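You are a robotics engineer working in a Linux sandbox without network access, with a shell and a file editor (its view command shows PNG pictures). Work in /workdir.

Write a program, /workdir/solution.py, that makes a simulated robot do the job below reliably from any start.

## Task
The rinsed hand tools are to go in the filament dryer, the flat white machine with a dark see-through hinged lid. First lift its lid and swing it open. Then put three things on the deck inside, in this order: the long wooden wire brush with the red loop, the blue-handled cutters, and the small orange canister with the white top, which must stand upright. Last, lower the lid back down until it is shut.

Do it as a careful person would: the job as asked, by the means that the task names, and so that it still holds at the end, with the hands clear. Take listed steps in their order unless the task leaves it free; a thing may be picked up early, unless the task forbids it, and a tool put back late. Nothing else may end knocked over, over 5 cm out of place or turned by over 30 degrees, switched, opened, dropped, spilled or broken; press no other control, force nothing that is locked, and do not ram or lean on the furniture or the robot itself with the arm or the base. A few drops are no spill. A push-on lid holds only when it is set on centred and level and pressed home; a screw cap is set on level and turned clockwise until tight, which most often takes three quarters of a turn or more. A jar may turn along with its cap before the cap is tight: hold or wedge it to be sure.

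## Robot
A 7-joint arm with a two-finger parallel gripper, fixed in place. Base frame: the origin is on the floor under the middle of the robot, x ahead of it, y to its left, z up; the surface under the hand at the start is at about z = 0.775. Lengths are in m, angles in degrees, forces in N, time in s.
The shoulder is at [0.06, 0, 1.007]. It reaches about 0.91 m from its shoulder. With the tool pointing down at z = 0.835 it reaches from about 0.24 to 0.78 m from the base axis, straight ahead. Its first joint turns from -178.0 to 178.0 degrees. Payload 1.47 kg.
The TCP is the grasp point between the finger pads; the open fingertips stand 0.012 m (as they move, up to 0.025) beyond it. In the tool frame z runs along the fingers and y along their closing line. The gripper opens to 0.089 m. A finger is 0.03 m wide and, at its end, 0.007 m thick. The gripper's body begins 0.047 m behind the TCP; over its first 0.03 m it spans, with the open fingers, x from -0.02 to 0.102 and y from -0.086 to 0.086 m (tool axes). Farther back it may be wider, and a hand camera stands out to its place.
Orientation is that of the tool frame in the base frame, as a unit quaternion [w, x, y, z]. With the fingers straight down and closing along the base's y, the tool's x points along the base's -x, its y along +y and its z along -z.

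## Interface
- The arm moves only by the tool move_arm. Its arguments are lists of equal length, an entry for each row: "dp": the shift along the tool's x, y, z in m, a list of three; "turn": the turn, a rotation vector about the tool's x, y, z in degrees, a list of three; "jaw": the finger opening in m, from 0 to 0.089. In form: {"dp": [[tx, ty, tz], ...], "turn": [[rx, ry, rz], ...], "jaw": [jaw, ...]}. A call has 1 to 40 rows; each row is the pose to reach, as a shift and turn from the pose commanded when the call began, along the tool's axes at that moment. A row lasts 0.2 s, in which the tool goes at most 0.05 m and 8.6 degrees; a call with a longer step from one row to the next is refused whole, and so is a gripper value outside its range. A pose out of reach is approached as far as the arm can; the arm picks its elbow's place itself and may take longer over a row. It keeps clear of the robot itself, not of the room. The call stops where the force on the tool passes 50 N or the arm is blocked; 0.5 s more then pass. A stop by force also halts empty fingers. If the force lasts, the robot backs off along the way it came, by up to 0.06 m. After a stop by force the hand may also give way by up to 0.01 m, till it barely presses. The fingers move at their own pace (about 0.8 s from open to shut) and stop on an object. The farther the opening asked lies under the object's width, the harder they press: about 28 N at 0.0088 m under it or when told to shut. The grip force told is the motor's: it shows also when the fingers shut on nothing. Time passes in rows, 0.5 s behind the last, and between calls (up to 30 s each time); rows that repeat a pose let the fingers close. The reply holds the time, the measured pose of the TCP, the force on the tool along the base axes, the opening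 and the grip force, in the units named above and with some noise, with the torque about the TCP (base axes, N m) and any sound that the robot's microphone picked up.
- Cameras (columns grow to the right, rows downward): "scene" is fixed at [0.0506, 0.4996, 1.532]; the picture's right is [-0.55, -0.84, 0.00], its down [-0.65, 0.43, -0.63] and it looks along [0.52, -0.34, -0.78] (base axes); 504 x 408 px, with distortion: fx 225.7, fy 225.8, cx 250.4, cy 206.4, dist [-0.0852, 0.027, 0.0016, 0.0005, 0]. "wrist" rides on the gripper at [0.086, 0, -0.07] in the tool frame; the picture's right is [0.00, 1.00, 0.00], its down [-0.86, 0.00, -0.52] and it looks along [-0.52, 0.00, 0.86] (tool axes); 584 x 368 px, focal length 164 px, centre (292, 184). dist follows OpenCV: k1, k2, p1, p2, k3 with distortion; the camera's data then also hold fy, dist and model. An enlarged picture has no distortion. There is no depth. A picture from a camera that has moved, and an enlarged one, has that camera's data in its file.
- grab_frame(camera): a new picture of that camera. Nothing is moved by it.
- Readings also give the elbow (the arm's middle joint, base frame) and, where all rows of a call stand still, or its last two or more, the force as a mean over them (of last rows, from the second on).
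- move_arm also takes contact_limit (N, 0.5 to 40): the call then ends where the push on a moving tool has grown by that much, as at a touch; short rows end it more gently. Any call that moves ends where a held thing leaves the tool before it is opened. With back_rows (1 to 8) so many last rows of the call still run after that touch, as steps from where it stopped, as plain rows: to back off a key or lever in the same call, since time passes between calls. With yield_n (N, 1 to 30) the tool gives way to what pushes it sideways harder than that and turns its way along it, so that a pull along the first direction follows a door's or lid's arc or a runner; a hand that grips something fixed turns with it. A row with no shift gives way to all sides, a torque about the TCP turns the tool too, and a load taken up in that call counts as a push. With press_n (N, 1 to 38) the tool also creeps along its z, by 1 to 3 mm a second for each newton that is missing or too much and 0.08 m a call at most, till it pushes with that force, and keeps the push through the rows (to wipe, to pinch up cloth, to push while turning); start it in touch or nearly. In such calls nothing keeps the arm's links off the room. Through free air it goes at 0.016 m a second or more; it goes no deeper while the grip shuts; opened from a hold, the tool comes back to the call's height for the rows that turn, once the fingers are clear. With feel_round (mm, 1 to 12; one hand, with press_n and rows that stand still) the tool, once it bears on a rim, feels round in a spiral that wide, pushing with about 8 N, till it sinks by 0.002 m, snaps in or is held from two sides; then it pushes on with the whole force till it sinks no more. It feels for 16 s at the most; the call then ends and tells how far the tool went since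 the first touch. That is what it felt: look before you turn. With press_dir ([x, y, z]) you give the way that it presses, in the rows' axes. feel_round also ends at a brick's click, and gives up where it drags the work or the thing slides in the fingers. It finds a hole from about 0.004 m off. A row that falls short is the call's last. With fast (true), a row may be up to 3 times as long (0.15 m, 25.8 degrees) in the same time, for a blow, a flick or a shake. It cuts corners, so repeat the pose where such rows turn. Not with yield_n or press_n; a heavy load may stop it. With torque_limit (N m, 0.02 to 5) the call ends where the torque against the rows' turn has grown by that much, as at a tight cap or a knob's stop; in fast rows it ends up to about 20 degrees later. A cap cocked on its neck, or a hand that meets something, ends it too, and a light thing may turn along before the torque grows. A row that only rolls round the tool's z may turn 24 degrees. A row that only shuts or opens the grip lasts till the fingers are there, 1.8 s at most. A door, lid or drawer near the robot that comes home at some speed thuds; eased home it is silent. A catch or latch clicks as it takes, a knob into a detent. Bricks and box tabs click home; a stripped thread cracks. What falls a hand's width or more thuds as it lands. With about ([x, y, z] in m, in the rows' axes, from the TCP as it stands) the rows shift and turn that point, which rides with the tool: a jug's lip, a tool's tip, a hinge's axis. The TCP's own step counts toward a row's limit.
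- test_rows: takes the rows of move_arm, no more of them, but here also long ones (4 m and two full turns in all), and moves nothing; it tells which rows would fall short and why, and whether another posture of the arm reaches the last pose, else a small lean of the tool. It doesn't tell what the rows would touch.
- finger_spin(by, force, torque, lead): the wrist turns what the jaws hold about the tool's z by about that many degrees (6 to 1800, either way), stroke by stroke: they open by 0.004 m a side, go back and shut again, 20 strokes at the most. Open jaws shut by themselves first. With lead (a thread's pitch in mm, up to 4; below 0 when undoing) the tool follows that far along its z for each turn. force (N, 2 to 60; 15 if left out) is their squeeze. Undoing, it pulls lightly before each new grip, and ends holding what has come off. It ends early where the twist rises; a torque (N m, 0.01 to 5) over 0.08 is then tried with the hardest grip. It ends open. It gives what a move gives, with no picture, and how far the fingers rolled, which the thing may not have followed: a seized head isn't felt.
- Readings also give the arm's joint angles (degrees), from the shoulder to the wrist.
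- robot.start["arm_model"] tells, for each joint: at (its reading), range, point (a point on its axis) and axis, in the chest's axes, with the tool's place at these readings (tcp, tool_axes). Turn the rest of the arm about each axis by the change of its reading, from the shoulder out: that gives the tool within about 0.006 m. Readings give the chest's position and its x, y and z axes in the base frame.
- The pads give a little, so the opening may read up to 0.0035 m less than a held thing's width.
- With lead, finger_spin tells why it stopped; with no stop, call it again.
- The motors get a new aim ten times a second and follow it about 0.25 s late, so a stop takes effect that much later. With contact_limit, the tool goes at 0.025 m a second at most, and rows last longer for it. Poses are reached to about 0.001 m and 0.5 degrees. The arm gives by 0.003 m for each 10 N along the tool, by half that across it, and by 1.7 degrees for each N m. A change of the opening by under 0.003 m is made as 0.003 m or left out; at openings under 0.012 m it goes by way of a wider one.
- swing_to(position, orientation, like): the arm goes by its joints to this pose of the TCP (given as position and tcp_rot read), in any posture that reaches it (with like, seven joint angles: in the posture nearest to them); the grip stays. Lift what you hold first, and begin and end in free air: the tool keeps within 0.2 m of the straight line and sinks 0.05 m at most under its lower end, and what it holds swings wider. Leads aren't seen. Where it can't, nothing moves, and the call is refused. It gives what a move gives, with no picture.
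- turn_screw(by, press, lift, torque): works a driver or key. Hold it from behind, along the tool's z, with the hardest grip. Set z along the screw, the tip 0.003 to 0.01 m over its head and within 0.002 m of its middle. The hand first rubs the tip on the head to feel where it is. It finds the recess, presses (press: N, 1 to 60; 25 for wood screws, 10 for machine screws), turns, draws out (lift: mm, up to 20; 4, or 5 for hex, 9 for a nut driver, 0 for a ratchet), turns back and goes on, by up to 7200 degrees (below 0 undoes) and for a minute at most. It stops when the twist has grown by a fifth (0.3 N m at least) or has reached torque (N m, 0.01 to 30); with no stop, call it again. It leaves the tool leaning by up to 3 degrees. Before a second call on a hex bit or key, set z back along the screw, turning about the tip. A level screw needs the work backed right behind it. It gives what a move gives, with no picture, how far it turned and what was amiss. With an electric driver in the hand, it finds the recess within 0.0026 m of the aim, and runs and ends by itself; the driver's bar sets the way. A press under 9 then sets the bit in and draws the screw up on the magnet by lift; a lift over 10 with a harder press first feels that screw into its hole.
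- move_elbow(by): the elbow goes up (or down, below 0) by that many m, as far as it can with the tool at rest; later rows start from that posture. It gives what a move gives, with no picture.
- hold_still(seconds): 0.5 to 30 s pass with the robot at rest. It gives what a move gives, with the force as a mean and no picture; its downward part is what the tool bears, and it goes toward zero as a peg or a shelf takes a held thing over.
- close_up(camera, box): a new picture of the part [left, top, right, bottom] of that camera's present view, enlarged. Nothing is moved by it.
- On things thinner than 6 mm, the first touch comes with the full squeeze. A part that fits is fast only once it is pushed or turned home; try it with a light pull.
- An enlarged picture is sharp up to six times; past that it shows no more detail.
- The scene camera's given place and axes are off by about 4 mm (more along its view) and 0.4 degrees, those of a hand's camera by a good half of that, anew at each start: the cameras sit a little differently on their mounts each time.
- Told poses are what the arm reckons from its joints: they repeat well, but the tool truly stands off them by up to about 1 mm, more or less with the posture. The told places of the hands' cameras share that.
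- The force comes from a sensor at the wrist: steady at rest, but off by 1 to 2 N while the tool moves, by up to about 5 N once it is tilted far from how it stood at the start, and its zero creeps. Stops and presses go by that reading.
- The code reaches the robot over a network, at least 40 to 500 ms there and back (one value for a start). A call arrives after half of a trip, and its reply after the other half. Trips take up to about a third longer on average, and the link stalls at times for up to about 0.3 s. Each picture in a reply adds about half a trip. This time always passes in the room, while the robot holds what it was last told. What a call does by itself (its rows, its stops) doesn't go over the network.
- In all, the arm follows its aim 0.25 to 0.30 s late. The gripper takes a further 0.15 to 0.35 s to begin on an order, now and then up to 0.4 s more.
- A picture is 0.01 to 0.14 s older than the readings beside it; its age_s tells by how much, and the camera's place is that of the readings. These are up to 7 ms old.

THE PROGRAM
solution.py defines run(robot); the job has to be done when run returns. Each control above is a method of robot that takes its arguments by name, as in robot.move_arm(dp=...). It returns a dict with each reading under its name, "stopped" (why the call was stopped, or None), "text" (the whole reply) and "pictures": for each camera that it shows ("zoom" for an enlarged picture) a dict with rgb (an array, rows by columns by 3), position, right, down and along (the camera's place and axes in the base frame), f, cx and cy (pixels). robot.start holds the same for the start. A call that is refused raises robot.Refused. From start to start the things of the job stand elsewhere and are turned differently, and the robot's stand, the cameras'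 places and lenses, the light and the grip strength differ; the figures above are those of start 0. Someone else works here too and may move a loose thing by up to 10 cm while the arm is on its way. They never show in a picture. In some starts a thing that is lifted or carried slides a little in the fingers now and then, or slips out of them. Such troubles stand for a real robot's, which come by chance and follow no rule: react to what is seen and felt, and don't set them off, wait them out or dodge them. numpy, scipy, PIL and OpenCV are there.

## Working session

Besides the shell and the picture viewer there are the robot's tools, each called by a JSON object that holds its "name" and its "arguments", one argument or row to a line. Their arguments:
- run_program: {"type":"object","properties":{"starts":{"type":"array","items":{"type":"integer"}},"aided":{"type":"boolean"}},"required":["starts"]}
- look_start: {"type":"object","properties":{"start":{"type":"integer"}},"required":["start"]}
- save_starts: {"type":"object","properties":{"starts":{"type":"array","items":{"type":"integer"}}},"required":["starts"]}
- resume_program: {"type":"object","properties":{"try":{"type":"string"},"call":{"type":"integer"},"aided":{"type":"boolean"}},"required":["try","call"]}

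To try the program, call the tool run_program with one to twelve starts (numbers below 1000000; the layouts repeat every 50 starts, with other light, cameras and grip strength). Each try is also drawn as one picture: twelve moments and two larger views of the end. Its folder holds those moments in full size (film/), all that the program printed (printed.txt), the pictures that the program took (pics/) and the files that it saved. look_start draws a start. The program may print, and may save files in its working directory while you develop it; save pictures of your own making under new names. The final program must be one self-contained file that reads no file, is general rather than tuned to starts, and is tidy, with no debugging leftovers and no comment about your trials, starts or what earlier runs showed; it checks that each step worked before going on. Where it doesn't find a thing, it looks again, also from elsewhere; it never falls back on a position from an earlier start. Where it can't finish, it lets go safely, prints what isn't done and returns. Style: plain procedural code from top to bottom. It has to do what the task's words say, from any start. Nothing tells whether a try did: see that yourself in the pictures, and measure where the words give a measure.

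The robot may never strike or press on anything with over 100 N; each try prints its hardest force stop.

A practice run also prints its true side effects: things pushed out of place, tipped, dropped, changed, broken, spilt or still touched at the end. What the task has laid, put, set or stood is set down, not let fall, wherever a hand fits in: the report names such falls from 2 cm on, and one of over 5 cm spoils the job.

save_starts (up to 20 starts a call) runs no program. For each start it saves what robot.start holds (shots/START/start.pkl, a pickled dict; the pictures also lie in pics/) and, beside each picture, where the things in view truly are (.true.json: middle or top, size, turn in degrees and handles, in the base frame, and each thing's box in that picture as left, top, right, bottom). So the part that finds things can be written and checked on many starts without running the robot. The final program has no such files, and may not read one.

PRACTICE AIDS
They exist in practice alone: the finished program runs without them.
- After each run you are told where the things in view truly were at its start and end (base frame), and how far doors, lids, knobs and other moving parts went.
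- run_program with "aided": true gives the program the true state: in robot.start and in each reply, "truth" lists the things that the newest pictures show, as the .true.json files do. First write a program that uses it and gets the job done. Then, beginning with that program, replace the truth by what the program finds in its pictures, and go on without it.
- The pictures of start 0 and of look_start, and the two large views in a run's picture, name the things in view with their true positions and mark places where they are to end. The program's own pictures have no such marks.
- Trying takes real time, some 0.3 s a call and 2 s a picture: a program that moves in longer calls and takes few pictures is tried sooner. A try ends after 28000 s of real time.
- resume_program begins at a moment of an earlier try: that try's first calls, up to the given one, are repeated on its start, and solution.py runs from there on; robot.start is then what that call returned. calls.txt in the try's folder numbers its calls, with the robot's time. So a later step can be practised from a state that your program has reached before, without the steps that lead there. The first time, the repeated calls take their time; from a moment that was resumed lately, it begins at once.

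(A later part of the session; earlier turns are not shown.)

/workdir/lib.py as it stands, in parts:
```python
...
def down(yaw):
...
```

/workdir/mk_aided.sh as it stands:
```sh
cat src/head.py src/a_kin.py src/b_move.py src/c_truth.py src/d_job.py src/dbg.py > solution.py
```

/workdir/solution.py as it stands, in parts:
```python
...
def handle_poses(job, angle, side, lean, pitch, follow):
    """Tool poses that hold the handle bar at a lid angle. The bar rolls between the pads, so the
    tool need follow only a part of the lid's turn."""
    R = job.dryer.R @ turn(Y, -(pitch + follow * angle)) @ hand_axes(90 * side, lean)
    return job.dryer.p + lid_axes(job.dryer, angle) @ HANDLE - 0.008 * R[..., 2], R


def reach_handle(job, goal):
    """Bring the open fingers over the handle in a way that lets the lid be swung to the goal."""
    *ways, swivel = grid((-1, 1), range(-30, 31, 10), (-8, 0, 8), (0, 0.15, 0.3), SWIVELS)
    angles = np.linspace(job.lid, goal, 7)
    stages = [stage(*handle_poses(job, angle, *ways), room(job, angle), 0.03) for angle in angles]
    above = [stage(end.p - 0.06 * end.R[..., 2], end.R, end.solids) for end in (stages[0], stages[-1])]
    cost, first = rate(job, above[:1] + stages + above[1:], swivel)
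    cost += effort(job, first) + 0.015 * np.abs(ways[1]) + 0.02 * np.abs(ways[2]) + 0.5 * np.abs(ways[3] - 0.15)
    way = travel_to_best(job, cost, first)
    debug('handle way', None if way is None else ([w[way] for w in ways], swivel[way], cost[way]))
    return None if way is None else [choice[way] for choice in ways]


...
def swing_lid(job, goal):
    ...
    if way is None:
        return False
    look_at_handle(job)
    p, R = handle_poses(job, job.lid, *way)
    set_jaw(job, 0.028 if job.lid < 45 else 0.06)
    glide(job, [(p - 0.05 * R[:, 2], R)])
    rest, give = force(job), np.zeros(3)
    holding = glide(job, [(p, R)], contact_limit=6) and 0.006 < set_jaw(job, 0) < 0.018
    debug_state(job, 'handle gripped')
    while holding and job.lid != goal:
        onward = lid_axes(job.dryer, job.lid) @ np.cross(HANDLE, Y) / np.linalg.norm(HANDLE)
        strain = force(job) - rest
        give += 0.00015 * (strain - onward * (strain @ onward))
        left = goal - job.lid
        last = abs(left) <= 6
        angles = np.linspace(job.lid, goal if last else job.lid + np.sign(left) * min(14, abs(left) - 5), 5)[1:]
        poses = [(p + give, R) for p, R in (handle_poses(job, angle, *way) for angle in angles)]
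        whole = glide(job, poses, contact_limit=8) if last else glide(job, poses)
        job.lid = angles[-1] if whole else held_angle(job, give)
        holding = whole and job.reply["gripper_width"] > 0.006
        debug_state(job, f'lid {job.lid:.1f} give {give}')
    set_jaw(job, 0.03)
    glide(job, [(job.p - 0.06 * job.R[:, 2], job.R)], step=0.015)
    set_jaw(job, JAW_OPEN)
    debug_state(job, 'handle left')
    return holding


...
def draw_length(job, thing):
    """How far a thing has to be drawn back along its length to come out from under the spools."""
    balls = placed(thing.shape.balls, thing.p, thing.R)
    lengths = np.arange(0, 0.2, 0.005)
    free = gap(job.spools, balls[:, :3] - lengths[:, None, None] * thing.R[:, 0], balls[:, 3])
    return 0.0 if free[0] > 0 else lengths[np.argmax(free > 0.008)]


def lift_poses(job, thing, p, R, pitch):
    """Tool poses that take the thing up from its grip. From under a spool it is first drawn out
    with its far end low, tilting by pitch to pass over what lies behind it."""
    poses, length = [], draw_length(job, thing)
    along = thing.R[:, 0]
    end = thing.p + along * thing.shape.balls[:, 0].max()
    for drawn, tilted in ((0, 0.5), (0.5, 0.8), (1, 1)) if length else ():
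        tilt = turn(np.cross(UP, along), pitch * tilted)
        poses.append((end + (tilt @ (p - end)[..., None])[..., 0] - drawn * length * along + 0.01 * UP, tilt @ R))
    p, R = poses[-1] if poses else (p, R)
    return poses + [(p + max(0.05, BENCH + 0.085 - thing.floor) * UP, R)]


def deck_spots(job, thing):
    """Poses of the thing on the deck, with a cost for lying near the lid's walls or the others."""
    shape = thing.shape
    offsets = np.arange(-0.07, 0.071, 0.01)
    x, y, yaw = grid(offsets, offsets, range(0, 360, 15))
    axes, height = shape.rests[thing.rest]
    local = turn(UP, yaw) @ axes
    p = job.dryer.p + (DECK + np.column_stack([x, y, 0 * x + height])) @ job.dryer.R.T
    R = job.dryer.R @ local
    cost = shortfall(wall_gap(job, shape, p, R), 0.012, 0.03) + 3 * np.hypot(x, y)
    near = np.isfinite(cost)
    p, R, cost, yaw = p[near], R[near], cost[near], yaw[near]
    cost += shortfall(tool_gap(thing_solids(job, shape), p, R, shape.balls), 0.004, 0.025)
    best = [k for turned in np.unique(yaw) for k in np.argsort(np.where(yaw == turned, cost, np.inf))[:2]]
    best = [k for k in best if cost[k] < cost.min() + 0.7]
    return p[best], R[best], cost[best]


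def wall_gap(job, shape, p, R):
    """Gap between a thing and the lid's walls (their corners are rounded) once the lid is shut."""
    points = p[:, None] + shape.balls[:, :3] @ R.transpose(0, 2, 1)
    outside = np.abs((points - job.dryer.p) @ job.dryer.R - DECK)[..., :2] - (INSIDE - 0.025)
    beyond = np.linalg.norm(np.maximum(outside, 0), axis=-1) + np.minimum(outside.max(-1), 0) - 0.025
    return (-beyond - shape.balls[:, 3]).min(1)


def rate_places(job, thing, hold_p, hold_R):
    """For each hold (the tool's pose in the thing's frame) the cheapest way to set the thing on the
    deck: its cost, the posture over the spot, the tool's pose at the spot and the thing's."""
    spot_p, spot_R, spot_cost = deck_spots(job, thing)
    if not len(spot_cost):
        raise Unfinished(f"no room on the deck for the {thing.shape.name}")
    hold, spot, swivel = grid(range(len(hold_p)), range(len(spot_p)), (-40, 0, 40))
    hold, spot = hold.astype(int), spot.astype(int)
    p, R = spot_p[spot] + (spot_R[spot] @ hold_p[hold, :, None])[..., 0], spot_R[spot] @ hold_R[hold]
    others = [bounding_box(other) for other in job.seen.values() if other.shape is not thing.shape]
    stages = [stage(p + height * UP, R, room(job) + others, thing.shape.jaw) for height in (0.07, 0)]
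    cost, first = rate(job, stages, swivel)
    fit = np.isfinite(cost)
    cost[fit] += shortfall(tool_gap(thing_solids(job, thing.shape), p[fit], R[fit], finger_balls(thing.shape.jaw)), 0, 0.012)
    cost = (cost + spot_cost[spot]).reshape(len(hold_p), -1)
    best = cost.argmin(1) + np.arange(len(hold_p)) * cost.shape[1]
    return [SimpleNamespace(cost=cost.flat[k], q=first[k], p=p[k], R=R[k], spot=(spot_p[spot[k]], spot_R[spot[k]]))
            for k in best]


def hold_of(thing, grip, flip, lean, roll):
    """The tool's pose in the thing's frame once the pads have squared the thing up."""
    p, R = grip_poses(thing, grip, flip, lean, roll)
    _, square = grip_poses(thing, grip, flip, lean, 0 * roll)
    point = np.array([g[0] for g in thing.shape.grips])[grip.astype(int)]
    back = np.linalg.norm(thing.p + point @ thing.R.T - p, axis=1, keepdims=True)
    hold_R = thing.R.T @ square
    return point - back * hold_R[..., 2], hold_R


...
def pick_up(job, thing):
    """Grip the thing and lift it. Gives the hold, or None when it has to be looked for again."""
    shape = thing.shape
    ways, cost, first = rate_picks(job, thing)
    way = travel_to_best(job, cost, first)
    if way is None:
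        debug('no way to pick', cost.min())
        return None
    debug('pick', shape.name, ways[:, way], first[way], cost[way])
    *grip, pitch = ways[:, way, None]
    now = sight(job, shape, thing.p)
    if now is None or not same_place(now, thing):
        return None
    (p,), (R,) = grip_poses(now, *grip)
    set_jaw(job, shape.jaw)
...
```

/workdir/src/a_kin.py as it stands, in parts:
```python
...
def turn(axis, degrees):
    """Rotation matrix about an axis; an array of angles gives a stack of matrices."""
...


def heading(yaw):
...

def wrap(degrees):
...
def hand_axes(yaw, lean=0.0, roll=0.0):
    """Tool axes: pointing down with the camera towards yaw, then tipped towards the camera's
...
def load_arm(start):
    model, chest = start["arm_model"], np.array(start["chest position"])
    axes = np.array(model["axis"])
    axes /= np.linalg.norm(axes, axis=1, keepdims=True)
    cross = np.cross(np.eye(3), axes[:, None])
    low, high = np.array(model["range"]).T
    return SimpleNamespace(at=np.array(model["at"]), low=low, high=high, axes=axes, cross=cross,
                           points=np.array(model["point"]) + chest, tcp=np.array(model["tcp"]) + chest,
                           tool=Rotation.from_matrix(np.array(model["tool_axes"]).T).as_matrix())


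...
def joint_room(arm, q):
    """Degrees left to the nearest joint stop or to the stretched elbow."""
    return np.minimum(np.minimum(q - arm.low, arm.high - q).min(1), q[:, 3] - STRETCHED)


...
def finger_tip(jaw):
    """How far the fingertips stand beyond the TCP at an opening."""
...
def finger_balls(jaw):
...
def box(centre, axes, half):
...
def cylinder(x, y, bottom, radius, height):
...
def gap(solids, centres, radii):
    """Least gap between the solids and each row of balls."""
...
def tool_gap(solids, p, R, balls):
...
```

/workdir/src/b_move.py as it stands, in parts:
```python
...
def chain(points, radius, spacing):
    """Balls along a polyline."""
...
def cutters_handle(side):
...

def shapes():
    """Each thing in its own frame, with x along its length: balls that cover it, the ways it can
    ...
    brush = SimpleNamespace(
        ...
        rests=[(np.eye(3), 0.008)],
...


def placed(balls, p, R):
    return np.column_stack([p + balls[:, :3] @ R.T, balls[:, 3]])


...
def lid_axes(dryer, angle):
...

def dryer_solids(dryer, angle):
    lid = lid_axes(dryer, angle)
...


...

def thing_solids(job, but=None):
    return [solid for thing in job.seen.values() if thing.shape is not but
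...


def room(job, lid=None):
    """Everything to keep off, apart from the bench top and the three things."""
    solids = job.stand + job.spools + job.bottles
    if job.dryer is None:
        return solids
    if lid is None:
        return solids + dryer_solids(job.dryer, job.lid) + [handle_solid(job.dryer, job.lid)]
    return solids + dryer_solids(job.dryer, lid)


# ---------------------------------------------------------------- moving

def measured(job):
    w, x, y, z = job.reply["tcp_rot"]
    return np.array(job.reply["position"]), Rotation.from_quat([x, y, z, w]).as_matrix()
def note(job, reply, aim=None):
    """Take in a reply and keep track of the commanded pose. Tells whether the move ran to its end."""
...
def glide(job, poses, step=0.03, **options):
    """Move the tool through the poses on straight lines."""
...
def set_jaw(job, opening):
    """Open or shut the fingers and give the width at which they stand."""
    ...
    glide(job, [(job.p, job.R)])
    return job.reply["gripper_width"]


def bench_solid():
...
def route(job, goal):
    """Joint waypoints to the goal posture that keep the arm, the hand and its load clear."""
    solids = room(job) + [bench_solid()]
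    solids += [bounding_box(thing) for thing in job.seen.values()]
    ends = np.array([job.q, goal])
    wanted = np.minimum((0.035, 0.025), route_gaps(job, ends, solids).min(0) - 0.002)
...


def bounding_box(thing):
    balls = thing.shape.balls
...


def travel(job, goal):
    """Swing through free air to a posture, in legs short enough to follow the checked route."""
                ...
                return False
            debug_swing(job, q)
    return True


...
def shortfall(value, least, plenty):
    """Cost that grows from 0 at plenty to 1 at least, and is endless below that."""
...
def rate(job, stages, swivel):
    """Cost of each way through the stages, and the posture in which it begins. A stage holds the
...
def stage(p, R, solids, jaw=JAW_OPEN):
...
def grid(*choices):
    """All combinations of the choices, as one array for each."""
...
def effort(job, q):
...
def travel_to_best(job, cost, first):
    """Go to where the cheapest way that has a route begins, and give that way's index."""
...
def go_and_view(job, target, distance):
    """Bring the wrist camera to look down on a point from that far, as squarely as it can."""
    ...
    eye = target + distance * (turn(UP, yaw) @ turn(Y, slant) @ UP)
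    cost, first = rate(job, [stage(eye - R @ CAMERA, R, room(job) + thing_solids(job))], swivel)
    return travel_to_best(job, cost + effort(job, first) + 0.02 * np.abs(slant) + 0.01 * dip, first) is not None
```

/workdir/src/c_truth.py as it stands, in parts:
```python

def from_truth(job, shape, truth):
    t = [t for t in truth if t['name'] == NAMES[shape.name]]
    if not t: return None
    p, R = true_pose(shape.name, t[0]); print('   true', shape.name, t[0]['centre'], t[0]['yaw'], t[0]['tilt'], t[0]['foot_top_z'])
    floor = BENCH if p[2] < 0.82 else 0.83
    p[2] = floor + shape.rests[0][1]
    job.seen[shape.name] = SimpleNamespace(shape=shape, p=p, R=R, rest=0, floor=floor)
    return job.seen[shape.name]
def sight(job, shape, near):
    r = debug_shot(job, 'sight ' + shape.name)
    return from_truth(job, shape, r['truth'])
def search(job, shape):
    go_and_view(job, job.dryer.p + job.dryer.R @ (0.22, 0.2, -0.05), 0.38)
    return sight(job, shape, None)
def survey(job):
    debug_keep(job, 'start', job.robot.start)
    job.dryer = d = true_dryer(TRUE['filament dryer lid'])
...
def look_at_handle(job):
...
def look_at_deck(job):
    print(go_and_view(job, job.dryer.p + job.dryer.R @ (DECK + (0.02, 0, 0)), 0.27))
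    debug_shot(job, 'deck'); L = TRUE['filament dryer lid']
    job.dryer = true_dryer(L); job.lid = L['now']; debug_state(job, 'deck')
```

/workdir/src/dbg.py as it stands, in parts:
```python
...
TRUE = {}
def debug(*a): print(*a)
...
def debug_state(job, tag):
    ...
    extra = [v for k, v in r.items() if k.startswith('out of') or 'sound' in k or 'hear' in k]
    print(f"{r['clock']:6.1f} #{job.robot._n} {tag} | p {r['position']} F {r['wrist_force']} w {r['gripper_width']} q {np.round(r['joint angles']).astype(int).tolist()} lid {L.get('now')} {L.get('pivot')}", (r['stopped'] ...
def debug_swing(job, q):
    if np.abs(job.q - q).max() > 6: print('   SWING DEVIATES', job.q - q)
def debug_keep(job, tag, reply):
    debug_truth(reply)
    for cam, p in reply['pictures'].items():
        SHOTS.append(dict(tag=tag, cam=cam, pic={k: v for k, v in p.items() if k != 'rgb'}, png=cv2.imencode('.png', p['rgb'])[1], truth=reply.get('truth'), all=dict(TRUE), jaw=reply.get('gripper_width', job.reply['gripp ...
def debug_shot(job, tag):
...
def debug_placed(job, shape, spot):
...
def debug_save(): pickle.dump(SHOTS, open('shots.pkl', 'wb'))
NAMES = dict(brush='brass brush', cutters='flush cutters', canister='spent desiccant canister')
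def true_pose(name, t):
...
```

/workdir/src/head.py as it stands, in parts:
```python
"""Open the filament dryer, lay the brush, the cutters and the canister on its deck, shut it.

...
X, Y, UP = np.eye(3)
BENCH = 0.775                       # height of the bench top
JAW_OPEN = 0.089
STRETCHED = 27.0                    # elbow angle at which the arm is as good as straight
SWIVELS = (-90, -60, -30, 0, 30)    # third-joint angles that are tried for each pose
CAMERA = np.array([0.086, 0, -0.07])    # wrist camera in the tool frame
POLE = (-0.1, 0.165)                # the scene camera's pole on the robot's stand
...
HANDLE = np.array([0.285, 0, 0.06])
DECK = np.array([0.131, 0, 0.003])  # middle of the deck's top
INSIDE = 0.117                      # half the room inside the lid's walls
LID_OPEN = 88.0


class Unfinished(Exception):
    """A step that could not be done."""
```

```bash
cd /workdir && python3 - <<'EOF'
s=open('src/a_kin.py').read()
s=s.replace('''    """Degrees left to the nearest joint stop or to the stretched elbow."""
    return np.minimum(np.minimum(q - arm.low, arm.high - q).min(1), q[:, 3] - STRETCHED)''','''    """Degrees left to the nearest joint stop or to the stretched elbow."""
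    return np.minimum(np.minimum(q - arm.low, arm.high - q).min(1), 1.3 * (q[:, 3] - STRETCHED))''')
open('src/a_kin.py','w').write(s)

s=open('src/b_move.py').read()
old=s[s.index('def shapes():'):s.index('def placed(')]
new='''def resting(axes, height, *grips):
    """A way to lie: the thing's axes at yaw 0, its origin's height, and its grips. A grip is a point
    (x, y, z), the direction of the part there, how far the pads turn the thing, and a cost."""
    return SimpleNamespace(axes=axes, height=height, grips=np.array(grips, float))


def shapes():
    """The three things, each in its own frame, with the balls that cover it and its ways to lie."""
    brush = SimpleNamespace(
        name="brush", jaw=0.046, widths=(0.008, 0.034), rolls=(-15, -10, -5, 0, 5, 10, 15), lean_cost=0.0002,
        balls=np.vstack([chain([(-0.097, 0, 0), (0.099, 0, 0)], 0.008, 0.014),
                         chain([(0.05, -0.017, 0), (0.095, -0.017, 0)], 0.008, 0.014),
                         chain([(-0.075, -0.011, 0.003), (-0.055, -0.009, 0.003)], 0.007, 0.03)]),
        rests=[resting(np.eye(3), 0.008, (0.012, 0, 0, 0, 0, 0), (-0.05, -0.002, 0, 0, -12, 0.5))])
    cutters = SimpleNamespace(
        name="cutters", jaw=0.028, widths=(0.005, 0.02), rolls=(-5, 0, 5), lean_cost=0.0006,
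        balls=np.vstack([chain(cutters_handle(1), 0.005, 0.01), chain(cutters_handle(-1), 0.005, 0.01),
                         chain([(0.03, 0, 0), (0.055, 0, 0)], 0.007, 0.01)]),
        rests=[resting(np.eye(3), 0.005, *[(-0.012, side * 0.03, 0, -side * 25.5, 0, 0) for side in (1, -1)])])
    canister = SimpleNamespace(
        name="canister", jaw=0.08, widths=(0.036, 0.05), rolls=(0,), lean_cost=0.0003,
        balls=np.array([(0.012 * np.cos(a), 0.012 * np.sin(a), z, 0.012) for a in np.arange(6) * np.pi / 3
                        for z in (-0.014, 0.014)]),
        rests=[resting(np.eye(3), 0.026, *[(0, 0, 0.003, yaw, 0, 0) for yaw in range(0, 180, 20)]),
               resting(turn(Y, 90), 0.0225, (0, 0, 0, 0, 0, 0))])
    return brush, cutters, canister


def lying(shape, rest, x, y, floor, yaw):
    """A thing as it lies on a level floor."""
    return SimpleNamespace(shape=shape, rest=rest, floor=floor, yaw=yaw,
                           p=np.array([x, y, floor + rest.height]), R=turn(UP, yaw) @ rest.axes)


'''
s=s.replace(old,new)
old=s[s.index('def room('):s.index('# ---------------------------------------------------------------- moving')]
new='''def room(job, lid=None):
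    """Everything to keep off, apart from the bench top and the three things. With lid, the lid
    stands at that angle and its handle is left out. An open lid may sink back a little."""
    solids = job.stand + job.spools + job.bottles
    if job.dryer is None:
        return solids
    solids = solids + dryer_solids(job.dryer)
    if lid is not None:
        return solids + lid_solids(job.dryer, lid)[:1]
    angles = (job.lid, LID_SUNK) if job.lid > LID_SUNK else (job.lid,)
    return solids + [solid for angle in angles for solid in lid_solids(job.dryer, angle)]


'''
s=s.replace(old,new)
old=s[s.index('def dryer_solids('):s.index('def thing_solids(')]
new='''def dryer_solids(dryer):
    return [box(dryer.p + dryer.R @ (0.13, 0, -0.027), dryer.R, (0.128, 0.125, 0.025)),
            box(dryer.p + dryer.R @ (0.286, 0, -0.02), dryer.R, (0.024, 0.125, 0.032))]


def lid_solids(dryer, angle):
    lid = lid_axes(dryer, angle)
    return [box(dryer.p + lid @ (0.13, 0, 0.04), lid, (0.125, 0.124, 0.041)),
            box(dryer.p + lid @ (0.272, 0, 0.06), lid, (0.019, 0.049, 0.006))]


'''
s=s.replace(old,new)
old=s[s.index('def bounding_box('):s.index('def travel(')]
new='''def thing_boxes(job, but=None):
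    boxes = []
    for thing in job.seen.values():
        if thing.shape is not but:
            balls = thing.shape.balls
            low, high = (balls[:, :3] - balls[:, 3:]).min(0), (balls[:, :3] + balls[:, 3:]).max(0)
            boxes.append(box(thing.p + thing.R @ (low + high) / 2, thing.R, (high - low) / 2))
    return boxes


'''
s=s.replace(old,new)
s=s.replace('''    solids = room(job) + [bench_solid()]
    solids += [bounding_box(thing) for thing in job.seen.values()]
''','''    solids = room(job) + thing_boxes(job) + [bench_solid()]
''')
s=s.replace("room(job) + thing_solids(job))], swivel)","room(job) + thing_boxes(job))], swivel)")
s=s.replace("            debug_swing(job, q)\n","    debug_swing(job, q)\n")
open('src/b_move.py','w').write(s)

s=open('src/head.py').read()
s=s.replace("SWIVELS = (-90, -60, -30, 0, 30)    #","SWIVELS = (-80, -60, -40, -20, 0, 25)   #")
s=s.replace("LID_OPEN = 88.0\n","LID_OPEN = 88.0\nLID_SUNK = 75.0                     # as far as the open lid sinks back when the deck is loaded\n")
open('src/head.py','w').write(s)

s=open('src/c_truth.py').read()
old=s[:s.index('def sight(')]
new='''

def from_truth(job, shape, truth):
    t = [t for t in truth if t['name'] == NAMES[shape.name]]
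    if not t: return None
    p, R = true_pose(shape.name, t[0]); print('   true', shape.name, t[0]['centre'], t[0]['yaw'], t[0]['tilt'], t[0]['foot_top_z'])
    floor = BENCH if p[2] < 0.82 else 0.83
    if shape.name == 'canister' and t[0]['tilt'] > 30: raise Unfinished('canister lies ' + str(t[0]))
    job.seen[shape.name] = lying(shape, shape.rests[0], p[0], p[1], floor, yaw_of(R))
    return job.seen[shape.name]
def yaw_of(R): return np.degrees(np.arctan2(-R[0, 1], R[1, 1]))
def glance_at_deck(job):
    r = debug_shot(job, 'held')
    for shape in job.shapes:
        if shape.name in job.seen: from_truth(job, shape, r['truth'])
'''
s=s.replace(old,new)
s=s.replace("""    debug_shot(job, 'deck'); L = TRUE['filament dryer lid']
""","""    r = debug_shot(job, 'deck'); L = TRUE['filament dryer lid']
    for shape in job.shapes: from_truth(job, shape, r['truth'])
""")
s=s.replace("    return sight(job, shape, None)","    t = sight(job, shape, None)\n    if t is None: raise Unfinished('not found')\n    return t")
open('src/c_truth.py','w').write(s)
s=open('src/dbg.py').read()
s=s.replace("if np.abs(job.q - q).max() > 6: print('   SWING DEVIATES', job.q - q)","if np.abs(job.q - q).max() > 3: print('   swing off', np.round(job.q - q), 'at', np.round(q))")
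open('src/dbg.py','w').write(s)
EOF
cat > src/d_job.py <<'EOF'


# ---------------------------------------------------------------- the lid

def handle_poses(job, angle, side, lean, pitch, follow):
    """Tool poses that hold the handle bar at a lid angle. The bar rolls between the pads, so the
    tool need follow only a part of the lid's turn."""
    R = job.dryer.R @ turn(Y, -(pitch + follow * angle)) @ hand_axes(90 * side, lean)
    return job.dryer.p + lid_axes(job.dryer, angle) @ HANDLE - 0.008 * R[..., 2], R


def reach_handle(job, goal):
    """Bring the open fingers over the handle in a way that lets the lid be swung to the goal."""
    *ways, swivel = grid((-1, 1), range(-30, 31, 10), (-8, 0, 8), (0, 0.15, 0.3), SWIVELS)
    angles = np.linspace(job.lid, goal, 7)
    stages = [stage(*handle_poses(job, angle, *ways), room(job, angle), 0.03) for angle in angles]
    above = [stage(end.p - 0.06 * end.R[..., 2], end.R, end.solids) for end in (stages[0], stages[-1])]
    cost, first = rate(job, above[:1] + stages + above[1:], swivel)
    cost += effort(job, first) + 0.015 * np.abs(ways[1]) + 0.02 * np.abs(ways[2]) + 0.5 * np.abs(ways[3] - 0.15)
    way = travel_to_best(job, cost, first)
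    debug('handle way', None if way is None else (np.array(ways)[:, way], swivel[way], cost[way]))
    return None if way is None else [choice[way] for choice in ways]


def force(job):
    return np.array(job.reply["wrist_force"])


def held_angle(job, give):
    p, R = measured(job)
    x, _, z = job.dryer.R.T @ (p + 0.008 * R[:, 2] - give - job.dryer.p)
    return np.degrees(np.arctan2(z, x) - np.arctan2(HANDLE[2], HANDLE[0]))


def swing_lid(job, goal):
    """Take the handle and swing the lid towards the goal angle, till it is there or resists."""
    way = reach_handle(job, goal)
    if way is None:
        return
    look_at_handle(job)
    p, R = handle_poses(job, job.lid, *way)
    set_jaw(job, 0.028 if job.lid < 45 else 0.06)
    glide(job, [(p - 0.05 * R[:, 2], R)])
    rest, give = force(job), np.zeros(3)
    going = glide(job, [(p, R)], contact_limit=6) and 0.006 < set_jaw(job, 0) < 0.018
    debug_state(job, 'handle gripped')
    while going and job.lid != goal:
        onward = lid_axes(job.dryer, job.lid) @ np.cross(HANDLE, Y) / np.linalg.norm(HANDLE)
        strain = force(job) - rest
        give += 0.00015 * (strain - onward * (strain @ onward))
        left = goal - job.lid
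        end = goal if abs(left) <= 3 else job.lid + np.sign(left) * min(15, abs(left) - 2)
        angles = np.linspace(job.lid, end, 8)[1:]
        poses = [(p + give, R) for p, R in (handle_poses(job, angle, *way) for angle in angles)]
        whole = glide(job, poses, contact_limit=9 if left > 0 else 6)
        job.lid = end if whole else held_angle(job, give)
        going = whole and job.reply["gripper_width"] > 0.006
        debug_state(job, f'lid {job.lid:.1f} give {give}')
    set_jaw(job, 0.03)
    glide(job, [(job.p - 0.06 * job.R[:, 2], job.R)], step=0.015)
    set_jaw(job, JAW_OPEN)
    look_at_handle(job)
    debug_state(job, 'handle left')


def open_lid(job):
    for _ in range(3):
        swing_lid(job, LID_OPEN)
        if job.lid > LID_SUNK + 5:
            return
    raise Unfinished("the lid is not open")


def shut_lid(job):
    """Ease the lid home, and tell whether it is shut."""
    swing_lid(job, -0.6)
    return job.lid < 1.0


# ---------------------------------------------------------------- room on the deck

def wall_gap(job, shape, p, R):
    """Gap between a thing and the lid's walls (their corners are rounded) once the lid is shut."""
    points = p[:, None] + shape.balls[:, :3] @ R.transpose(0, 2, 1)
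    outside = np.abs((points - job.dryer.p) @ job.dryer.R - DECK)[..., :2] - (INSIDE - 0.025)
    beyond = np.linalg.norm(np.maximum(outside, 0), axis=-1) + np.minimum(outside.max(-1), 0) - 0.025
    return (-beyond - shape.balls[:, 3]).min(1)


def deck_rest(thing):
    return thing.shape.rests[0] if thing.shape.name == "canister" else thing.rest


def lies_well(job, thing):
    """Whether the thing is on the deck, the right way up and clear of where the lid comes down."""
    return (thing is not None and thing.floor > BENCH + 0.03 and thing.rest is deck_rest(thing)
            and wall_gap(job, thing.shape, thing.p[None], thing.R[None])[0] > 0.004)


def count_laid(job):
    """Keep on the tally only the things that, from the first on, still lie well."""
    while not all(lies_well(job, job.seen.get(shape.name)) for shape in job.shapes[:job.laid]):
        job.laid -= 1


def deck_spots(job, thing):
    """Poses of the thing on the deck, with a cost for lying near the lid's walls or the others."""
    shape, rest = thing.shape, deck_rest(thing)
    offsets = np.arange(-0.07, 0.071, 0.01)
    x, y, yaw = grid(offsets, offsets, range(0, 360, 15))
    p = job.dryer.p + (DECK + np.column_stack([x, y, 0 * x + rest.height])) @ job.dryer.R.T
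    R = job.dryer.R @ turn(UP, yaw) @ rest.axes
    cost = shortfall(wall_gap(job, shape, p, R), 0.012, 0.03) + 3 * np.hypot(x, y)
    near = np.isfinite(cost)
    p, R, cost, yaw = p[near], R[near], cost[near], yaw[near]
    cost += shortfall(tool_gap(thing_solids(job, shape), p, R, shape.balls), 0.004, 0.025)
    best = [k for turned in np.unique(yaw) for k in np.argsort(np.where(yaw == turned, cost, np.inf))[:2]]
    best = [k for k in best if cost[k] < cost.min() + 0.7]
    return p[best], R[best], cost[best]


def rate_places(job, thing, hold_p, hold_R):
    """For each hold (the tool's pose in the thing's frame) the cheapest way to set the thing on the
    deck: its cost, the posture over the spot and the tool's pose at the spot."""
    shape = thing.shape
    spot_p, spot_R, spot_cost = deck_spots(job, thing)
    if not len(spot_cost):
        raise Unfinished(f"there is no room on the deck for the {shape.name}")
    hold, spot, swivel = grid(range(len(hold_p)), range(len(spot_p)), (-40, 0, 40))
    hold, spot = hold.astype(int), spot.astype(int)
    p, R = spot_p[spot] + (spot_R[spot] @ hold_p[hold, :, None])[..., 0], spot_R[spot] @ hold_R[hold]
    solids = room(job) + thing_boxes(job, shape)
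    cost, first = rate(job, [stage(p + height * UP, R, solids, shape.jaw) for height in (0.07, 0)], swivel)
    fit = np.isfinite(cost)
    cost[fit] += shortfall(tool_gap(thing_solids(job, shape), p[fit], R[fit], finger_balls(shape.jaw)), 0, 0.012)
    cost = (cost + spot_cost[spot]).reshape(len(hold_p), -1)
    best = cost.argmin(1) + np.arange(len(hold_p)) * cost.shape[1]
    return [SimpleNamespace(cost=cost.flat[k], q=first[k], p=p[k], R=R[k], spot=spot_p[spot[k]]) for k in best]


# ---------------------------------------------------------------- picking up and setting down

def grip_poses(thing, grip, flip, lean, roll):
    """Tool poses for grips on a thing, with the fingertips just clear of what it lies on."""
    grips = thing.rest.grips[grip.astype(int)]
    R = hand_axes(thing.yaw + grips[:, 3] + flip, lean, roll)
    tip = finger_tip(thing.shape.widths[0])
    corners = np.array([(x, y * (thing.shape.jaw / 2 + 0.005), tip) for x in (-0.0135, 0.0135) for y in (-1, 1)])
    lowest = (corners @ R.transpose(0, 2, 1))[..., 2].min(1)
    point = thing.p + grips[:, :3] @ thing.R.T
    back = np.maximum((thing.floor + 0.0003 - point[:, 2] - lowest) / -R[:, 2, 2], 0)
    return point - back[:, None] * R[..., 2], R


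def hold_of(thing, grip, flip, lean, roll):
    """The tool's pose in the thing's frame once the pads have squared the thing up."""
    grips = thing.rest.grips[grip.astype(int)]
    p, _ = grip_poses(thing, grip, flip, lean, roll)
    back = np.linalg.norm(thing.p + grips[:, :3] @ thing.R.T - p, axis=1, keepdims=True)
    R = thing.R.T @ hand_axes(thing.yaw + grips[:, 3] - grips[:, 4] + flip, lean)
    return grips[:, :3] - back * R[..., 2], R


def draw_length(job, thing):
    """How far a thing has to be drawn back along its length to come out from under the spools."""
    balls = placed(thing.shape.balls, thing.p, thing.R)
    lengths = np.arange(0, 0.2, 0.005)
    free = gap(job.spools, balls[:, :3] - lengths[:, None, None] * heading(thing.yaw), balls[:, 3])
    return 0.0 if free[0] > 0 else lengths[np.argmax(free > 0.008)]


def lift_poses(job, thing, p, R, pitch):
    """Tool poses that take the thing up from its grip. From under a spool it is first drawn out
    with its far end low, tilting by pitch to pass over what lies behind it."""
    poses, length, along = [], draw_length(job, thing), heading(thing.yaw)
    end = thing.p + along * thing.shape.balls[:, 0].max()
    for drawn, tilted in ((0.1, 0.4), (0.5, 0.8), (1, 1)) if length else ():
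        tilt = turn(np.cross(UP, along), pitch * tilted)
        poses.append((end + (tilt @ (p - end)[..., None])[..., 0] - drawn * length * along + 0.01 * UP, tilt @ R))
    p, R = poses[-1] if poses else (p, R)
    return poses + [(p + max(0.04, BENCH + 0.085 - thing.floor) * UP, R)]


def rate_picks(job, thing, ways):
    """Cost and first posture of each way (grip, flip, lean, roll, pitch, swivel) to pick the thing
    up, counting in how well it can then be set on the deck."""
    shape = thing.shape
    grip, flip, lean, roll, pitch, swivel = ways
    p, R = grip_poses(thing, grip, flip, lean, roll)
    others, solids = thing_solids(job, shape), room(job) + thing_boxes(job, shape)
    lifts = lift_poses(job, thing, p, R, pitch)
    stages = [stage(p + 0.075 * UP, R, solids), stage(p, R, solids, shape.jaw)]
    cost, first = rate(job, stages + [stage(*pose, solids, shape.widths[1]) for pose in lifts], swivel)
    cost += thing.rest.grips[grip.astype(int), 5] + 0.005 * pitch
    cost += shape.lean_cost * lean ** 2 + 0.005 * np.maximum(-lean, 0) + 0.006 * roll ** 2
    fit = np.flatnonzero(np.isfinite(cost))
    near = others + job.spools + job.bottles + dryer_solids(job.dryer)[thing.floor > BENCH + 0.03:]
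    cost[fit] += shortfall(tool_gap(near, p[fit], R[fit], finger_balls(shape.jaw)), 0, 0.012)
    load = np.zeros(len(fit))
    for lift_p, lift_R in lifts[:-1]:
        moved = lift_R[fit] @ R[fit].transpose(0, 2, 1)
        thing_p = lift_p[fit] + (moved @ (thing.p - p[fit])[..., None])[..., 0]
        least = np.minimum(tool_gap(others, thing_p, moved @ thing.R, shape.balls),
                           tool_gap(others, lift_p[fit], lift_R[fit], finger_balls(shape.widths[1])))
        load = np.maximum(load, shortfall(least, 0.002, 0.02))
    cost[fit] += load
    fit = np.flatnonzero(np.isfinite(cost))
    if len(fit):
        kinds, kind = np.unique(ways[:3, fit], axis=1, return_inverse=True)
        places = rate_places(job, thing, *hold_of(thing, *kinds, 0 * kinds[0]))
        cost[fit] += np.array([place.cost for place in places])[kind.ravel()]
    return cost, first


def holds(job, shape):
    return shape.widths[0] < job.reply["gripper_width"] < shape.widths[1]


def same_place(thing, other):
    round_one = thing.shape.name == "canister" and thing.rest is thing.shape.rests[0]
    turned = 0 if round_one else abs(wrap(thing.yaw - other.yaw))
    return thing.rest is other.rest and np.linalg.norm(thing.p - other.p) < 0.015 and turned < 8


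def let_go(job):
    """Open the fingers a little, rise clear and open them wide."""
    set_jaw(job, max(job.jaw, min(JAW_OPEN, job.reply["gripper_width"] + 0.016)))
    job.load = np.zeros((0, 4))
    glide(job, [(job.p + 0.07 * UP, job.R)], step=0.015)
    set_jaw(job, JAW_OPEN)


def pick_up(job, thing):
    """Grip the thing and lift it. Gives the hold, or None when it has to be tried afresh."""
    shape = thing.shape
    pitches = (0, 12, 24) if draw_length(job, thing) else (0,)
    ways = grid(range(len(thing.rest.grips)), (0, 180), range(-40, 61, 10), shape.rolls, pitches, SWIVELS)
    cost, first = rate_picks(job, thing, ways)
    best = travel_to_best(job, cost + effort(job, first), first)
    if best is None:
        debug('no way to pick', cost.min())
        del job.seen[shape.name]
        return None
    debug('pick', shape.name, ways[:, best], first[best], cost[best])
    now, way = sight(job, shape, thing.p), ways[:, best, None]
    way[5] = job.q[2]
    if now is None or not same_place(now, thing) or not np.isfinite(rate_picks(job, now, way)[0][0]):
        return None
    debug('   now', rate_picks(job, now, way)[0][0])
    p, R = grip_poses(now, *way[:4])
    lifts = [(to[0], axes[0]) for to, axes in lift_poses(job, now, p, R, way[4])]
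    del job.seen[shape.name]
    set_jaw(job, shape.jaw)
    glide(job, [(p[0] + 0.055 * UP, R[0])])
    glide(job, [(p[0], R[0])], step=0.01, contact_limit=3)
    debug_state(job, f'down {job.p - p[0]}')
    if np.linalg.norm(job.p - p[0]) < 0.005:
        set_jaw(job, 0)
        debug_state(job, 'gripped')
        if (holds(job, shape) and glide(job, lifts[:-1], step=0.01, contact_limit=12)
                and glide(job, lifts[-1:], step=0.01) and holds(job, shape)):
            debug_state(job, 'lifted')
            hold_p, hold_R = hold_of(now, *way[:4])
            job.load = placed(shape.balls, -hold_R[0].T @ hold_p[0], hold_R[0].T)
            return SimpleNamespace(p=hold_p, R=hold_R, thing=now, q=job.q)
    debug_state(job, 'pick failed')
    put_down(job, shape, p[0][2])
    return None


def put_down(job, shape, height):
    """Lower a held thing till it bears, which should be with the TCP at that height, and let go.
    Tells whether it stayed in the hand all the way."""
    held = job.jaw == 0 and holds(job, shape)
    if held:
        glide(job, [(np.r_[job.p[:2], height - 0.015], job.R)], step=0.005, contact_limit=4)
        debug_state(job, f'lowered {job.p[2] - height:.4f}')
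        held = holds(job, shape)
    let_go(job)
    return held


def carry_to_deck(job, hold):
    """Bring the held thing over a free spot of the deck. Gives the place, or None."""
    for _ in range(3):
        place, = rate_places(job, hold.thing, hold.p, hold.R)
        debug('place', place.cost, place.q, job.dryer.R.T @ (place.spot - job.dryer.p) - DECK)
        if not (np.isfinite(place.cost) and travel(job, place.q) and holds(job, hold.thing.shape)):
            debug_state(job, 'not carried')
            return None
        before, laid = dict(job.seen), job.laid
        glance_at_deck(job)
        count_laid(job)
        if job.laid < laid:
            return None
        if all(same_place(job.seen[name], before[name]) for name in before):
            return place
    return None


def lay_next(job):
    """Try to bring the next thing to the deck; where that fails it is put back or was lost."""
    shape = job.shapes[job.laid]
    hold = pick_up(job, job.seen.get(shape.name) or search(job, shape))
    if hold is None:
        return
    place = carry_to_deck(job, hold)
    if place is None:
        if holds(job, shape):
            travel(job, hold.q)
        put_down(job, shape, hold.thing.p[2])
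        return
    job.laid += put_down(job, shape, place.p[2])
    look_at_deck(job)
    debug_placed(job, shape, place.spot)
    count_laid(job)


def load_deck(job):
    """Lay the things in their order. When one has to be laid again, the later ones follow it."""
    look_at_deck(job)
    count_laid(job)
    for _ in range(16):
        if job.laid == len(job.shapes):
            return
        lay_next(job)
    raise Unfinished(f"the {job.shapes[job.laid].name} is not on the deck")


def begin(robot):
    x, y, z = robot.start["pictures"]["scene"]["position"]
    job = SimpleNamespace(robot=robot, arm=load_arm(robot.start), jaw=JAW_OPEN, load=np.zeros((0, 4)),
                          stand=[cylinder(*POLE, 0, 0.03, 2), cylinder(x, y, z - 0.04, 0.05, 0.4)],
                          dryer=None, lid=0.0, spools=[], bottles=[], seen={}, shapes=shapes(), laid=0)
    note(job, robot.start)
    return job


def run(robot):
    job = begin(robot)
    try:
        survey(job)
        for _ in range(3):
            open_lid(job)
            load_deck(job)
            if shut_lid(job):
                go_and_view(job, job.dryer.p + job.dryer.R @ (0.2, 0, 0.08), 0.28)
                debug_shot(job, 'end')
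                print('DONE')
                return
        raise Unfinished("the lid is not shut")
    except Unfinished as reason:
        print("Not done:", reason)
    finally:
        debug_save()
EOF
cat > fk.sh <<'EOF'
export OMP_NUM_THREADS=1 OPENBLAS_NUM_THREADS=1; (python3 fake.py $(seq -s, 0 19) q > /tmp/f1.txt 2>&1 &  python3 fake.py $(seq -s, 20 39) q > /tmp/f2.txt 2>&1; wait); cat /tmp/f1.txt /tmp/f2.txt | grep -E "=====|pick|None|no way|Not done|FAKE|False|Error|place |cpu|handle way" | sed 's/\[ *[-0-9. ]*\] \([0-9.]*\)$/\1/; s/array//; s/np.float64//g' | awk '{ if ($1=="=====") printf "\n%s ", $2; else if ($1=="pick") {printf "| %s ", $0} else if ($1=="place") {printf "pl %.1f ", $2} else if ($1=="handle") {printf "H%s ", $NF} else printf "%s ", $0 }' | sed 's/\([0-9]\.[0-9]\)[0-9]*/\1/g; s/\. / /g; s/  */ /g; s/pick //g; s/[()]//g; s/\.\]/]/g; s/brush/B/g; s/cutters/C/g; s/canister/K/g'
EOF
sh mk_aided.sh && sh fk.sh
```

```text
0 H1.3 | B [ 1 0 40 -10 0 -80] 2.3 pl 0.2 | C [ 0 0 40 0 0 -20] 2.3 pl 1.3 | K [ 2 0 40 0 0 -60] 2.8 pl 2.0 H1.4 calls 123 cpu 9.8 
1 H0.8 | B [ 1 0 40 -5 0 -80] 1.5 pl 0.0 | C [ 1 180 40 0 0 -20] 2.3 pl 1.2 | K [ 8 0 -20 0 0 -20] 0.8 pl 0.5 H0.9 calls 111 cpu 9.8 
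2 H0.8 | B [ 1 0 40 -5 0 -80] 1.6 pl 0.0 | C [ 0 0 -30 5 0 0] 2.4 pl 1.5 | K [ 8 0 -20 0 0 0] 0.7 pl 0.5 H0.9 calls 111 cpu 10.0 
3 H1.5 | B [ 1 0 30 -15 24 -40] 3.2 pl 0.1 no way to inf no way to inf no way to inf no way to inf no way to inf no way to inf no way to inf no way to inf no way to inf no way to inf no way to inf no way to inf no way to inf no way to inf no way to inf Not done: the C is not on the deck calls 75 cpu 7.8 
4 H0.9 | B [ 1 0 30 0 0 0] 0.7 pl 0.0 | C [ 0 0 40 0 0 -60] 1.8 pl 0.7 | K [ 6 180 -20 0 0 0] 0.4 pl 0.2 H1.0 calls 111 cpu 10.9 
5 H1.1 | B [ 1 0 30 0 0 -60] 0.9 pl 0.0 | C [ 0 0 -30 0 0 -20] 2.2 pl 1.5 | K [ 2 0 20 0 0 -20] 0.7 pl 0.6 H1.2 calls 108 cpu 8.6 
6 H0.8 | B [ 1 0 30 -5 0 -60] 1.1 pl 0.0 | C [ 0 180 30 0 0 -60] 2.9 pl 2.1 | K [ 7 180 -30 0 0 -20] 1.5 pl 1.1 H0.9 calls 113 cpu 10.8 
7 H0.9 | B [ 1 0 30 0 0 -40] 0.8 pl 0.0 | C [ 1 180 -10 0 0 0] 1.8 pl 1.8 | K [ 1 180 -30 0 0 -40] 1.5 pl 0.9 H1.0 calls 113 cpu 10.4 
8 H0.8 | B [ 1 0 40 -5 12 -80] 1.8 pl 0.0 | C [ 0 0 -30 5 0 0] 2.7 pl 1.5 | K [ 1 180 -20 0 0 0] 0.7 pl 0.6 H0.9 calls 111 cpu 11.4 
9 H0.9 | B [ 1 0 30 -5 12 -60] 1.1 pl 0.0 | C [ 1 180 40 0 0 0] 2.1 pl 1.2 | K [ 3 0 40 0 0 -80] 2.3 pl 1.5 H0.9 calls 117 cpu 8.8 
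10 H1.0 | B [ 1 180 -20 0 0 0] 0.7 pl 0.0 | C [ 1 180 -20 0 0 0] 0.7 pl 0.4 | K [ 6 180 50 0 0 0] 1.2 pl 0.5 H1.0 calls 99 cpu 8.1 
11 H0.8 | B [ 1 0 30 -5 0 -60] 1.1 pl 0.0 | C [ 1 0 20 0 0 -20] 2.3 pl 2.0 | K [ 7 0 -30 0 0 -60] 1.8 pl 1.2 H0.9 calls 110 cpu 9.2 
12 H1.8 | B [ 1 0 30 0 0 0] 0.7 pl 0.0 | C [ 0 0 -20 0 0 0] 3.4 pl 2.7 | K [ 7 180 30 0 0 0] 1.1 pl 0.9 H2.0 calls 105 cpu 9.5 
13 H0.9 | B [ 1 0 30 0 0 0] 0.7 pl 0.0 | C [ 0 0 -30 0 0 0] 1.9 pl 1.2 | K [ 1 180 -20 0 0 -40] 0.5 pl 0.2 H1.0 calls 105 cpu 9.0 
14 H1.4 no way to inf no way to inf no way to inf no way to inf no way to inf no way to inf no way to inf no way to inf no way to inf no way to inf no way to inf no way to inf no way to inf no way to inf no way to inf no way to inf Not done: the B is not on the deck calls 58 cpu 10.2 
15 H1.0 | B [ 1 0 30 0 0 -60] 0.9 pl 0.0 | C [ 1 180 -10 0 0 25] 2.6 pl 2.2 | K [ 4 180 -30 0 0 0] 1.4 pl 0.9 H1.1 calls 120 cpu 11.9 
16 H0.9 | B [ 1 0 30 0 0 -20] 0.7 pl 0.0 | C [ 1 0 10 0 0 0] 1.7 pl 1.7 | K [ 8 180 50 0 0 -40] 1.5 pl 0.6 H1.0 calls 110 cpu 8.5 
17 H0.8 | B [ 1 0 30 -5 12 -60] 1.1 pl 0.0 | C [ 0 0 40 -5 0 0] 2.4 pl 0.8 no way to inf no way to inf no way to inf no way to inf no way to inf no way to inf no way to inf no way to inf no way to inf no way to inf no way to inf no way to inf no way to inf no way to inf Not done: the C is not on the deck calls 97 cpu 6.6 
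18 H1.1 | B [ 1 0 30 -5 24 -40] 1.3 pl 0.0 | C [ 1 180 -10 5 0 0] 2.4 pl 2.1 | K [ 4 180 -30 0 0 0] 1.3 pl 0.9 H1.1 calls 108 cpu 9.5 
19 H0.9 | B [ 1 0 30 0 0 -20] 0.7 pl 0.0 | C [ 1 180 40 5 0 25] 2.4 pl 1.1 | K [ 1 180 -20 0 0 -60] 0.6 pl 0.2 H1.0 calls 107 cpu 9.4 
20 H0.9 | B [ 1 180 -20 0 12 -20] 0.9 pl 0.2 | C [ 1 180 -20 5 0 0] 1.5 pl 0.9 | K [ 3 0 50 0 0 0] 1.3 pl 0.6 H1.0 calls 109 cpu 9.1 
21 H1.1 | B [ 1 0 30 0 0 -60] 0.9 pl 0.0 | C [ 0 0 40 0 0 -20] 1.8 pl 0.9 | K [ 3 0 40 0 0 -60] 1.9 pl 1.3 H1.1 calls 111 cpu 6.9 
22 H0.9 | B [ 1 0 30 0 12 -40] 0.8 pl 0.0 | C [ 0 0 40 0 0 0] 1.6 pl 0.7 | K [ 8 180 30 0 0 -80] 0.8 pl 0.3 H1.0 calls 109 cpu 8.2 
23 H0.9 | B [ 1 0 30 0 12 -20] 0.8 pl 0.0 | C [ 0 0 40 0 0 0] 1.6 pl 0.7 | K [ 0 0 30 0 0 -60] 0.7 pl 0.3 H1.0 calls 108 cpu 7.0 
24 H1.0 | B [ 1 180 -20 0 0 0] 0.7 pl 0.0 | C [ 1 180 -20 0 0 0] 0.7 pl 0.4 | K [ 7 180 50 0 0 0] 1.2 pl 0.5 H1.0 calls 100 cpu 7.4 
25 H1.0 | B [ 1 180 -20 0 12 0] 0.7 pl 0.0 | C [ 1 0 20 0 0 0] 0.7 pl 0.5 | K [ 7 180 50 0 0 0] 1.2 pl 0.5 H1.0 calls 104 cpu 7.4 
26 H0.8 | B [ 1 0 40 -5 0 -80] 1.8 pl 0.0 | C [ 1 0 30 0 0 0] 2.2 pl 1.7 | K [ 0 180 -30 0 0 -40] 1.9 pl 1.4 H0.9 calls 114 cpu 9.1 
27 H1.6 | B [ 1 0 30 -10 0 -60] 1.8 pl 0.2 | C [ 0 0 40 -5 0 0] 2.4 pl 1.2 no way to inf no way to inf no way to inf no way to inf no way to inf no way to inf no way to inf no way to inf no way to inf no way to inf no way to inf no way to inf no way to inf no way to inf Not done: the C is not on the deck calls 93 cpu 5.7 
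28 H1.8 | B [ 1 0 30 0 0 0] 0.7 pl 0.0 | C [ 0 0 40 -5 0 0] 1.5 pl 0.3 no way to inf no way to inf no way to inf no way to inf no way to inf no way to inf no way to inf no way to inf no way to inf no way to inf no way to inf no way to inf no way to inf no way to inf Not done: the C is not on the deck calls 94 cpu 8.4 
29 H0.8 | B [ 1 0 30 -5 0 -60] 1.1 pl 0.0 | C [ 0 0 -30 0 0 0] 2.2 pl 1.6 | K [ 2 0 40 0 0 -60] 2.2 pl 1.3 H0.9 calls 112 cpu 9.0 
30 H1.6 | B [ 1 0 40 -10 12 -80] 1.9 pl 0.1 | C [ 0 0 30 0 0 -20] 3.3 pl 2.8 | K [ 1 180 20 0 0 0] 1.5 pl 1.5 H1.7 calls 114 cpu 11.7 
31 H1.6 | B [ 1 0 30 -10 0 -60] 3.3 pl 0.2 | C [ 0 0 -30 5 0 -40] 3.1 pl 1.6 | K [ 4 0 20 0 0 0] 1.5 pl 1.4 H1.6 calls 112 cpu 9.0 
32 H0.8 | B [ 1 0 30 -10 24 -40] 1.6 pl 0.0 | C [ 1 0 20 0 0 0] 2.2 pl 2.0 | K [ 1 180 -30 0 0 -20] 1.6 pl 1.2 H0.9 calls 105 cpu 7.9 
33 H1.0 | B [ 1 180 -20 0 0 0] 0.7 pl 0.0 | C [ 0 180 -20 0 0 -20] 1.1 pl 0.8 | K [ 5 180 50 0 0 0] 1.3 pl 0.5 H1.0 calls 103 cpu 9.1 
34 H1.1 | B [ 1 0 30 0 0 -60] 0.9 pl 0.0 | C [ 1 180 40 0 0 -60] 2.3 pl 1.2 | K [ 6 180 20 0 0 0] 0.6 pl 0.5 H1.2 calls 113 cpu 11.4 
35 H0.8 | B [ 1 0 40 -5 12 -80] 1.8 pl 0.0 | C [ 1 0 40 -5 0 0] 2.3 pl 1.2 | K [ 1 180 -30 0 0 -20] 1.7 pl 1.3 H0.9 calls 115 cpu 10.2 
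36 H1.4 | B [ 1 0 40 -10 0 -80] 2.3 pl 0.2 no way to inf no way to inf no way to inf no way to inf no way to inf no way to inf no way to inf no way to inf no way to inf no way to inf no way to inf no way to inf no way to inf no way to inf no way to inf Not done: the C is not on the deck calls 82 cpu 7.9 
37 H1.0 | B [ 1 180 -20 0 0 0] 0.7 pl 0.0 | C [ 1 180 -20 0 0 0] 0.7 pl 0.4 | K [ 7 180 50 0 0 0] 1.2 pl 0.5 H1.0 calls 100 cpu 8.6 
38 H1.1 | B [ 1 0 30 -5 12 -40] 1.0 pl 0.0 | C [ 0 0 40 0 0 -20] 1.9 pl 0.9 | K [ 6 180 20 0 0 0] 0.5 pl 0.5 H1.2 calls 106 cpu 10.5 
39 H1.1 | B [ 1 0 30 0 0 -60] 0.9 pl 0.0 | C [ 1 180 40 0 0 0] 2.1 pl 1.2 | K [ 3 0 40 0 0 -60] 2.0 pl 1.3 H1.1 calls 110 cpu 7.2 
```

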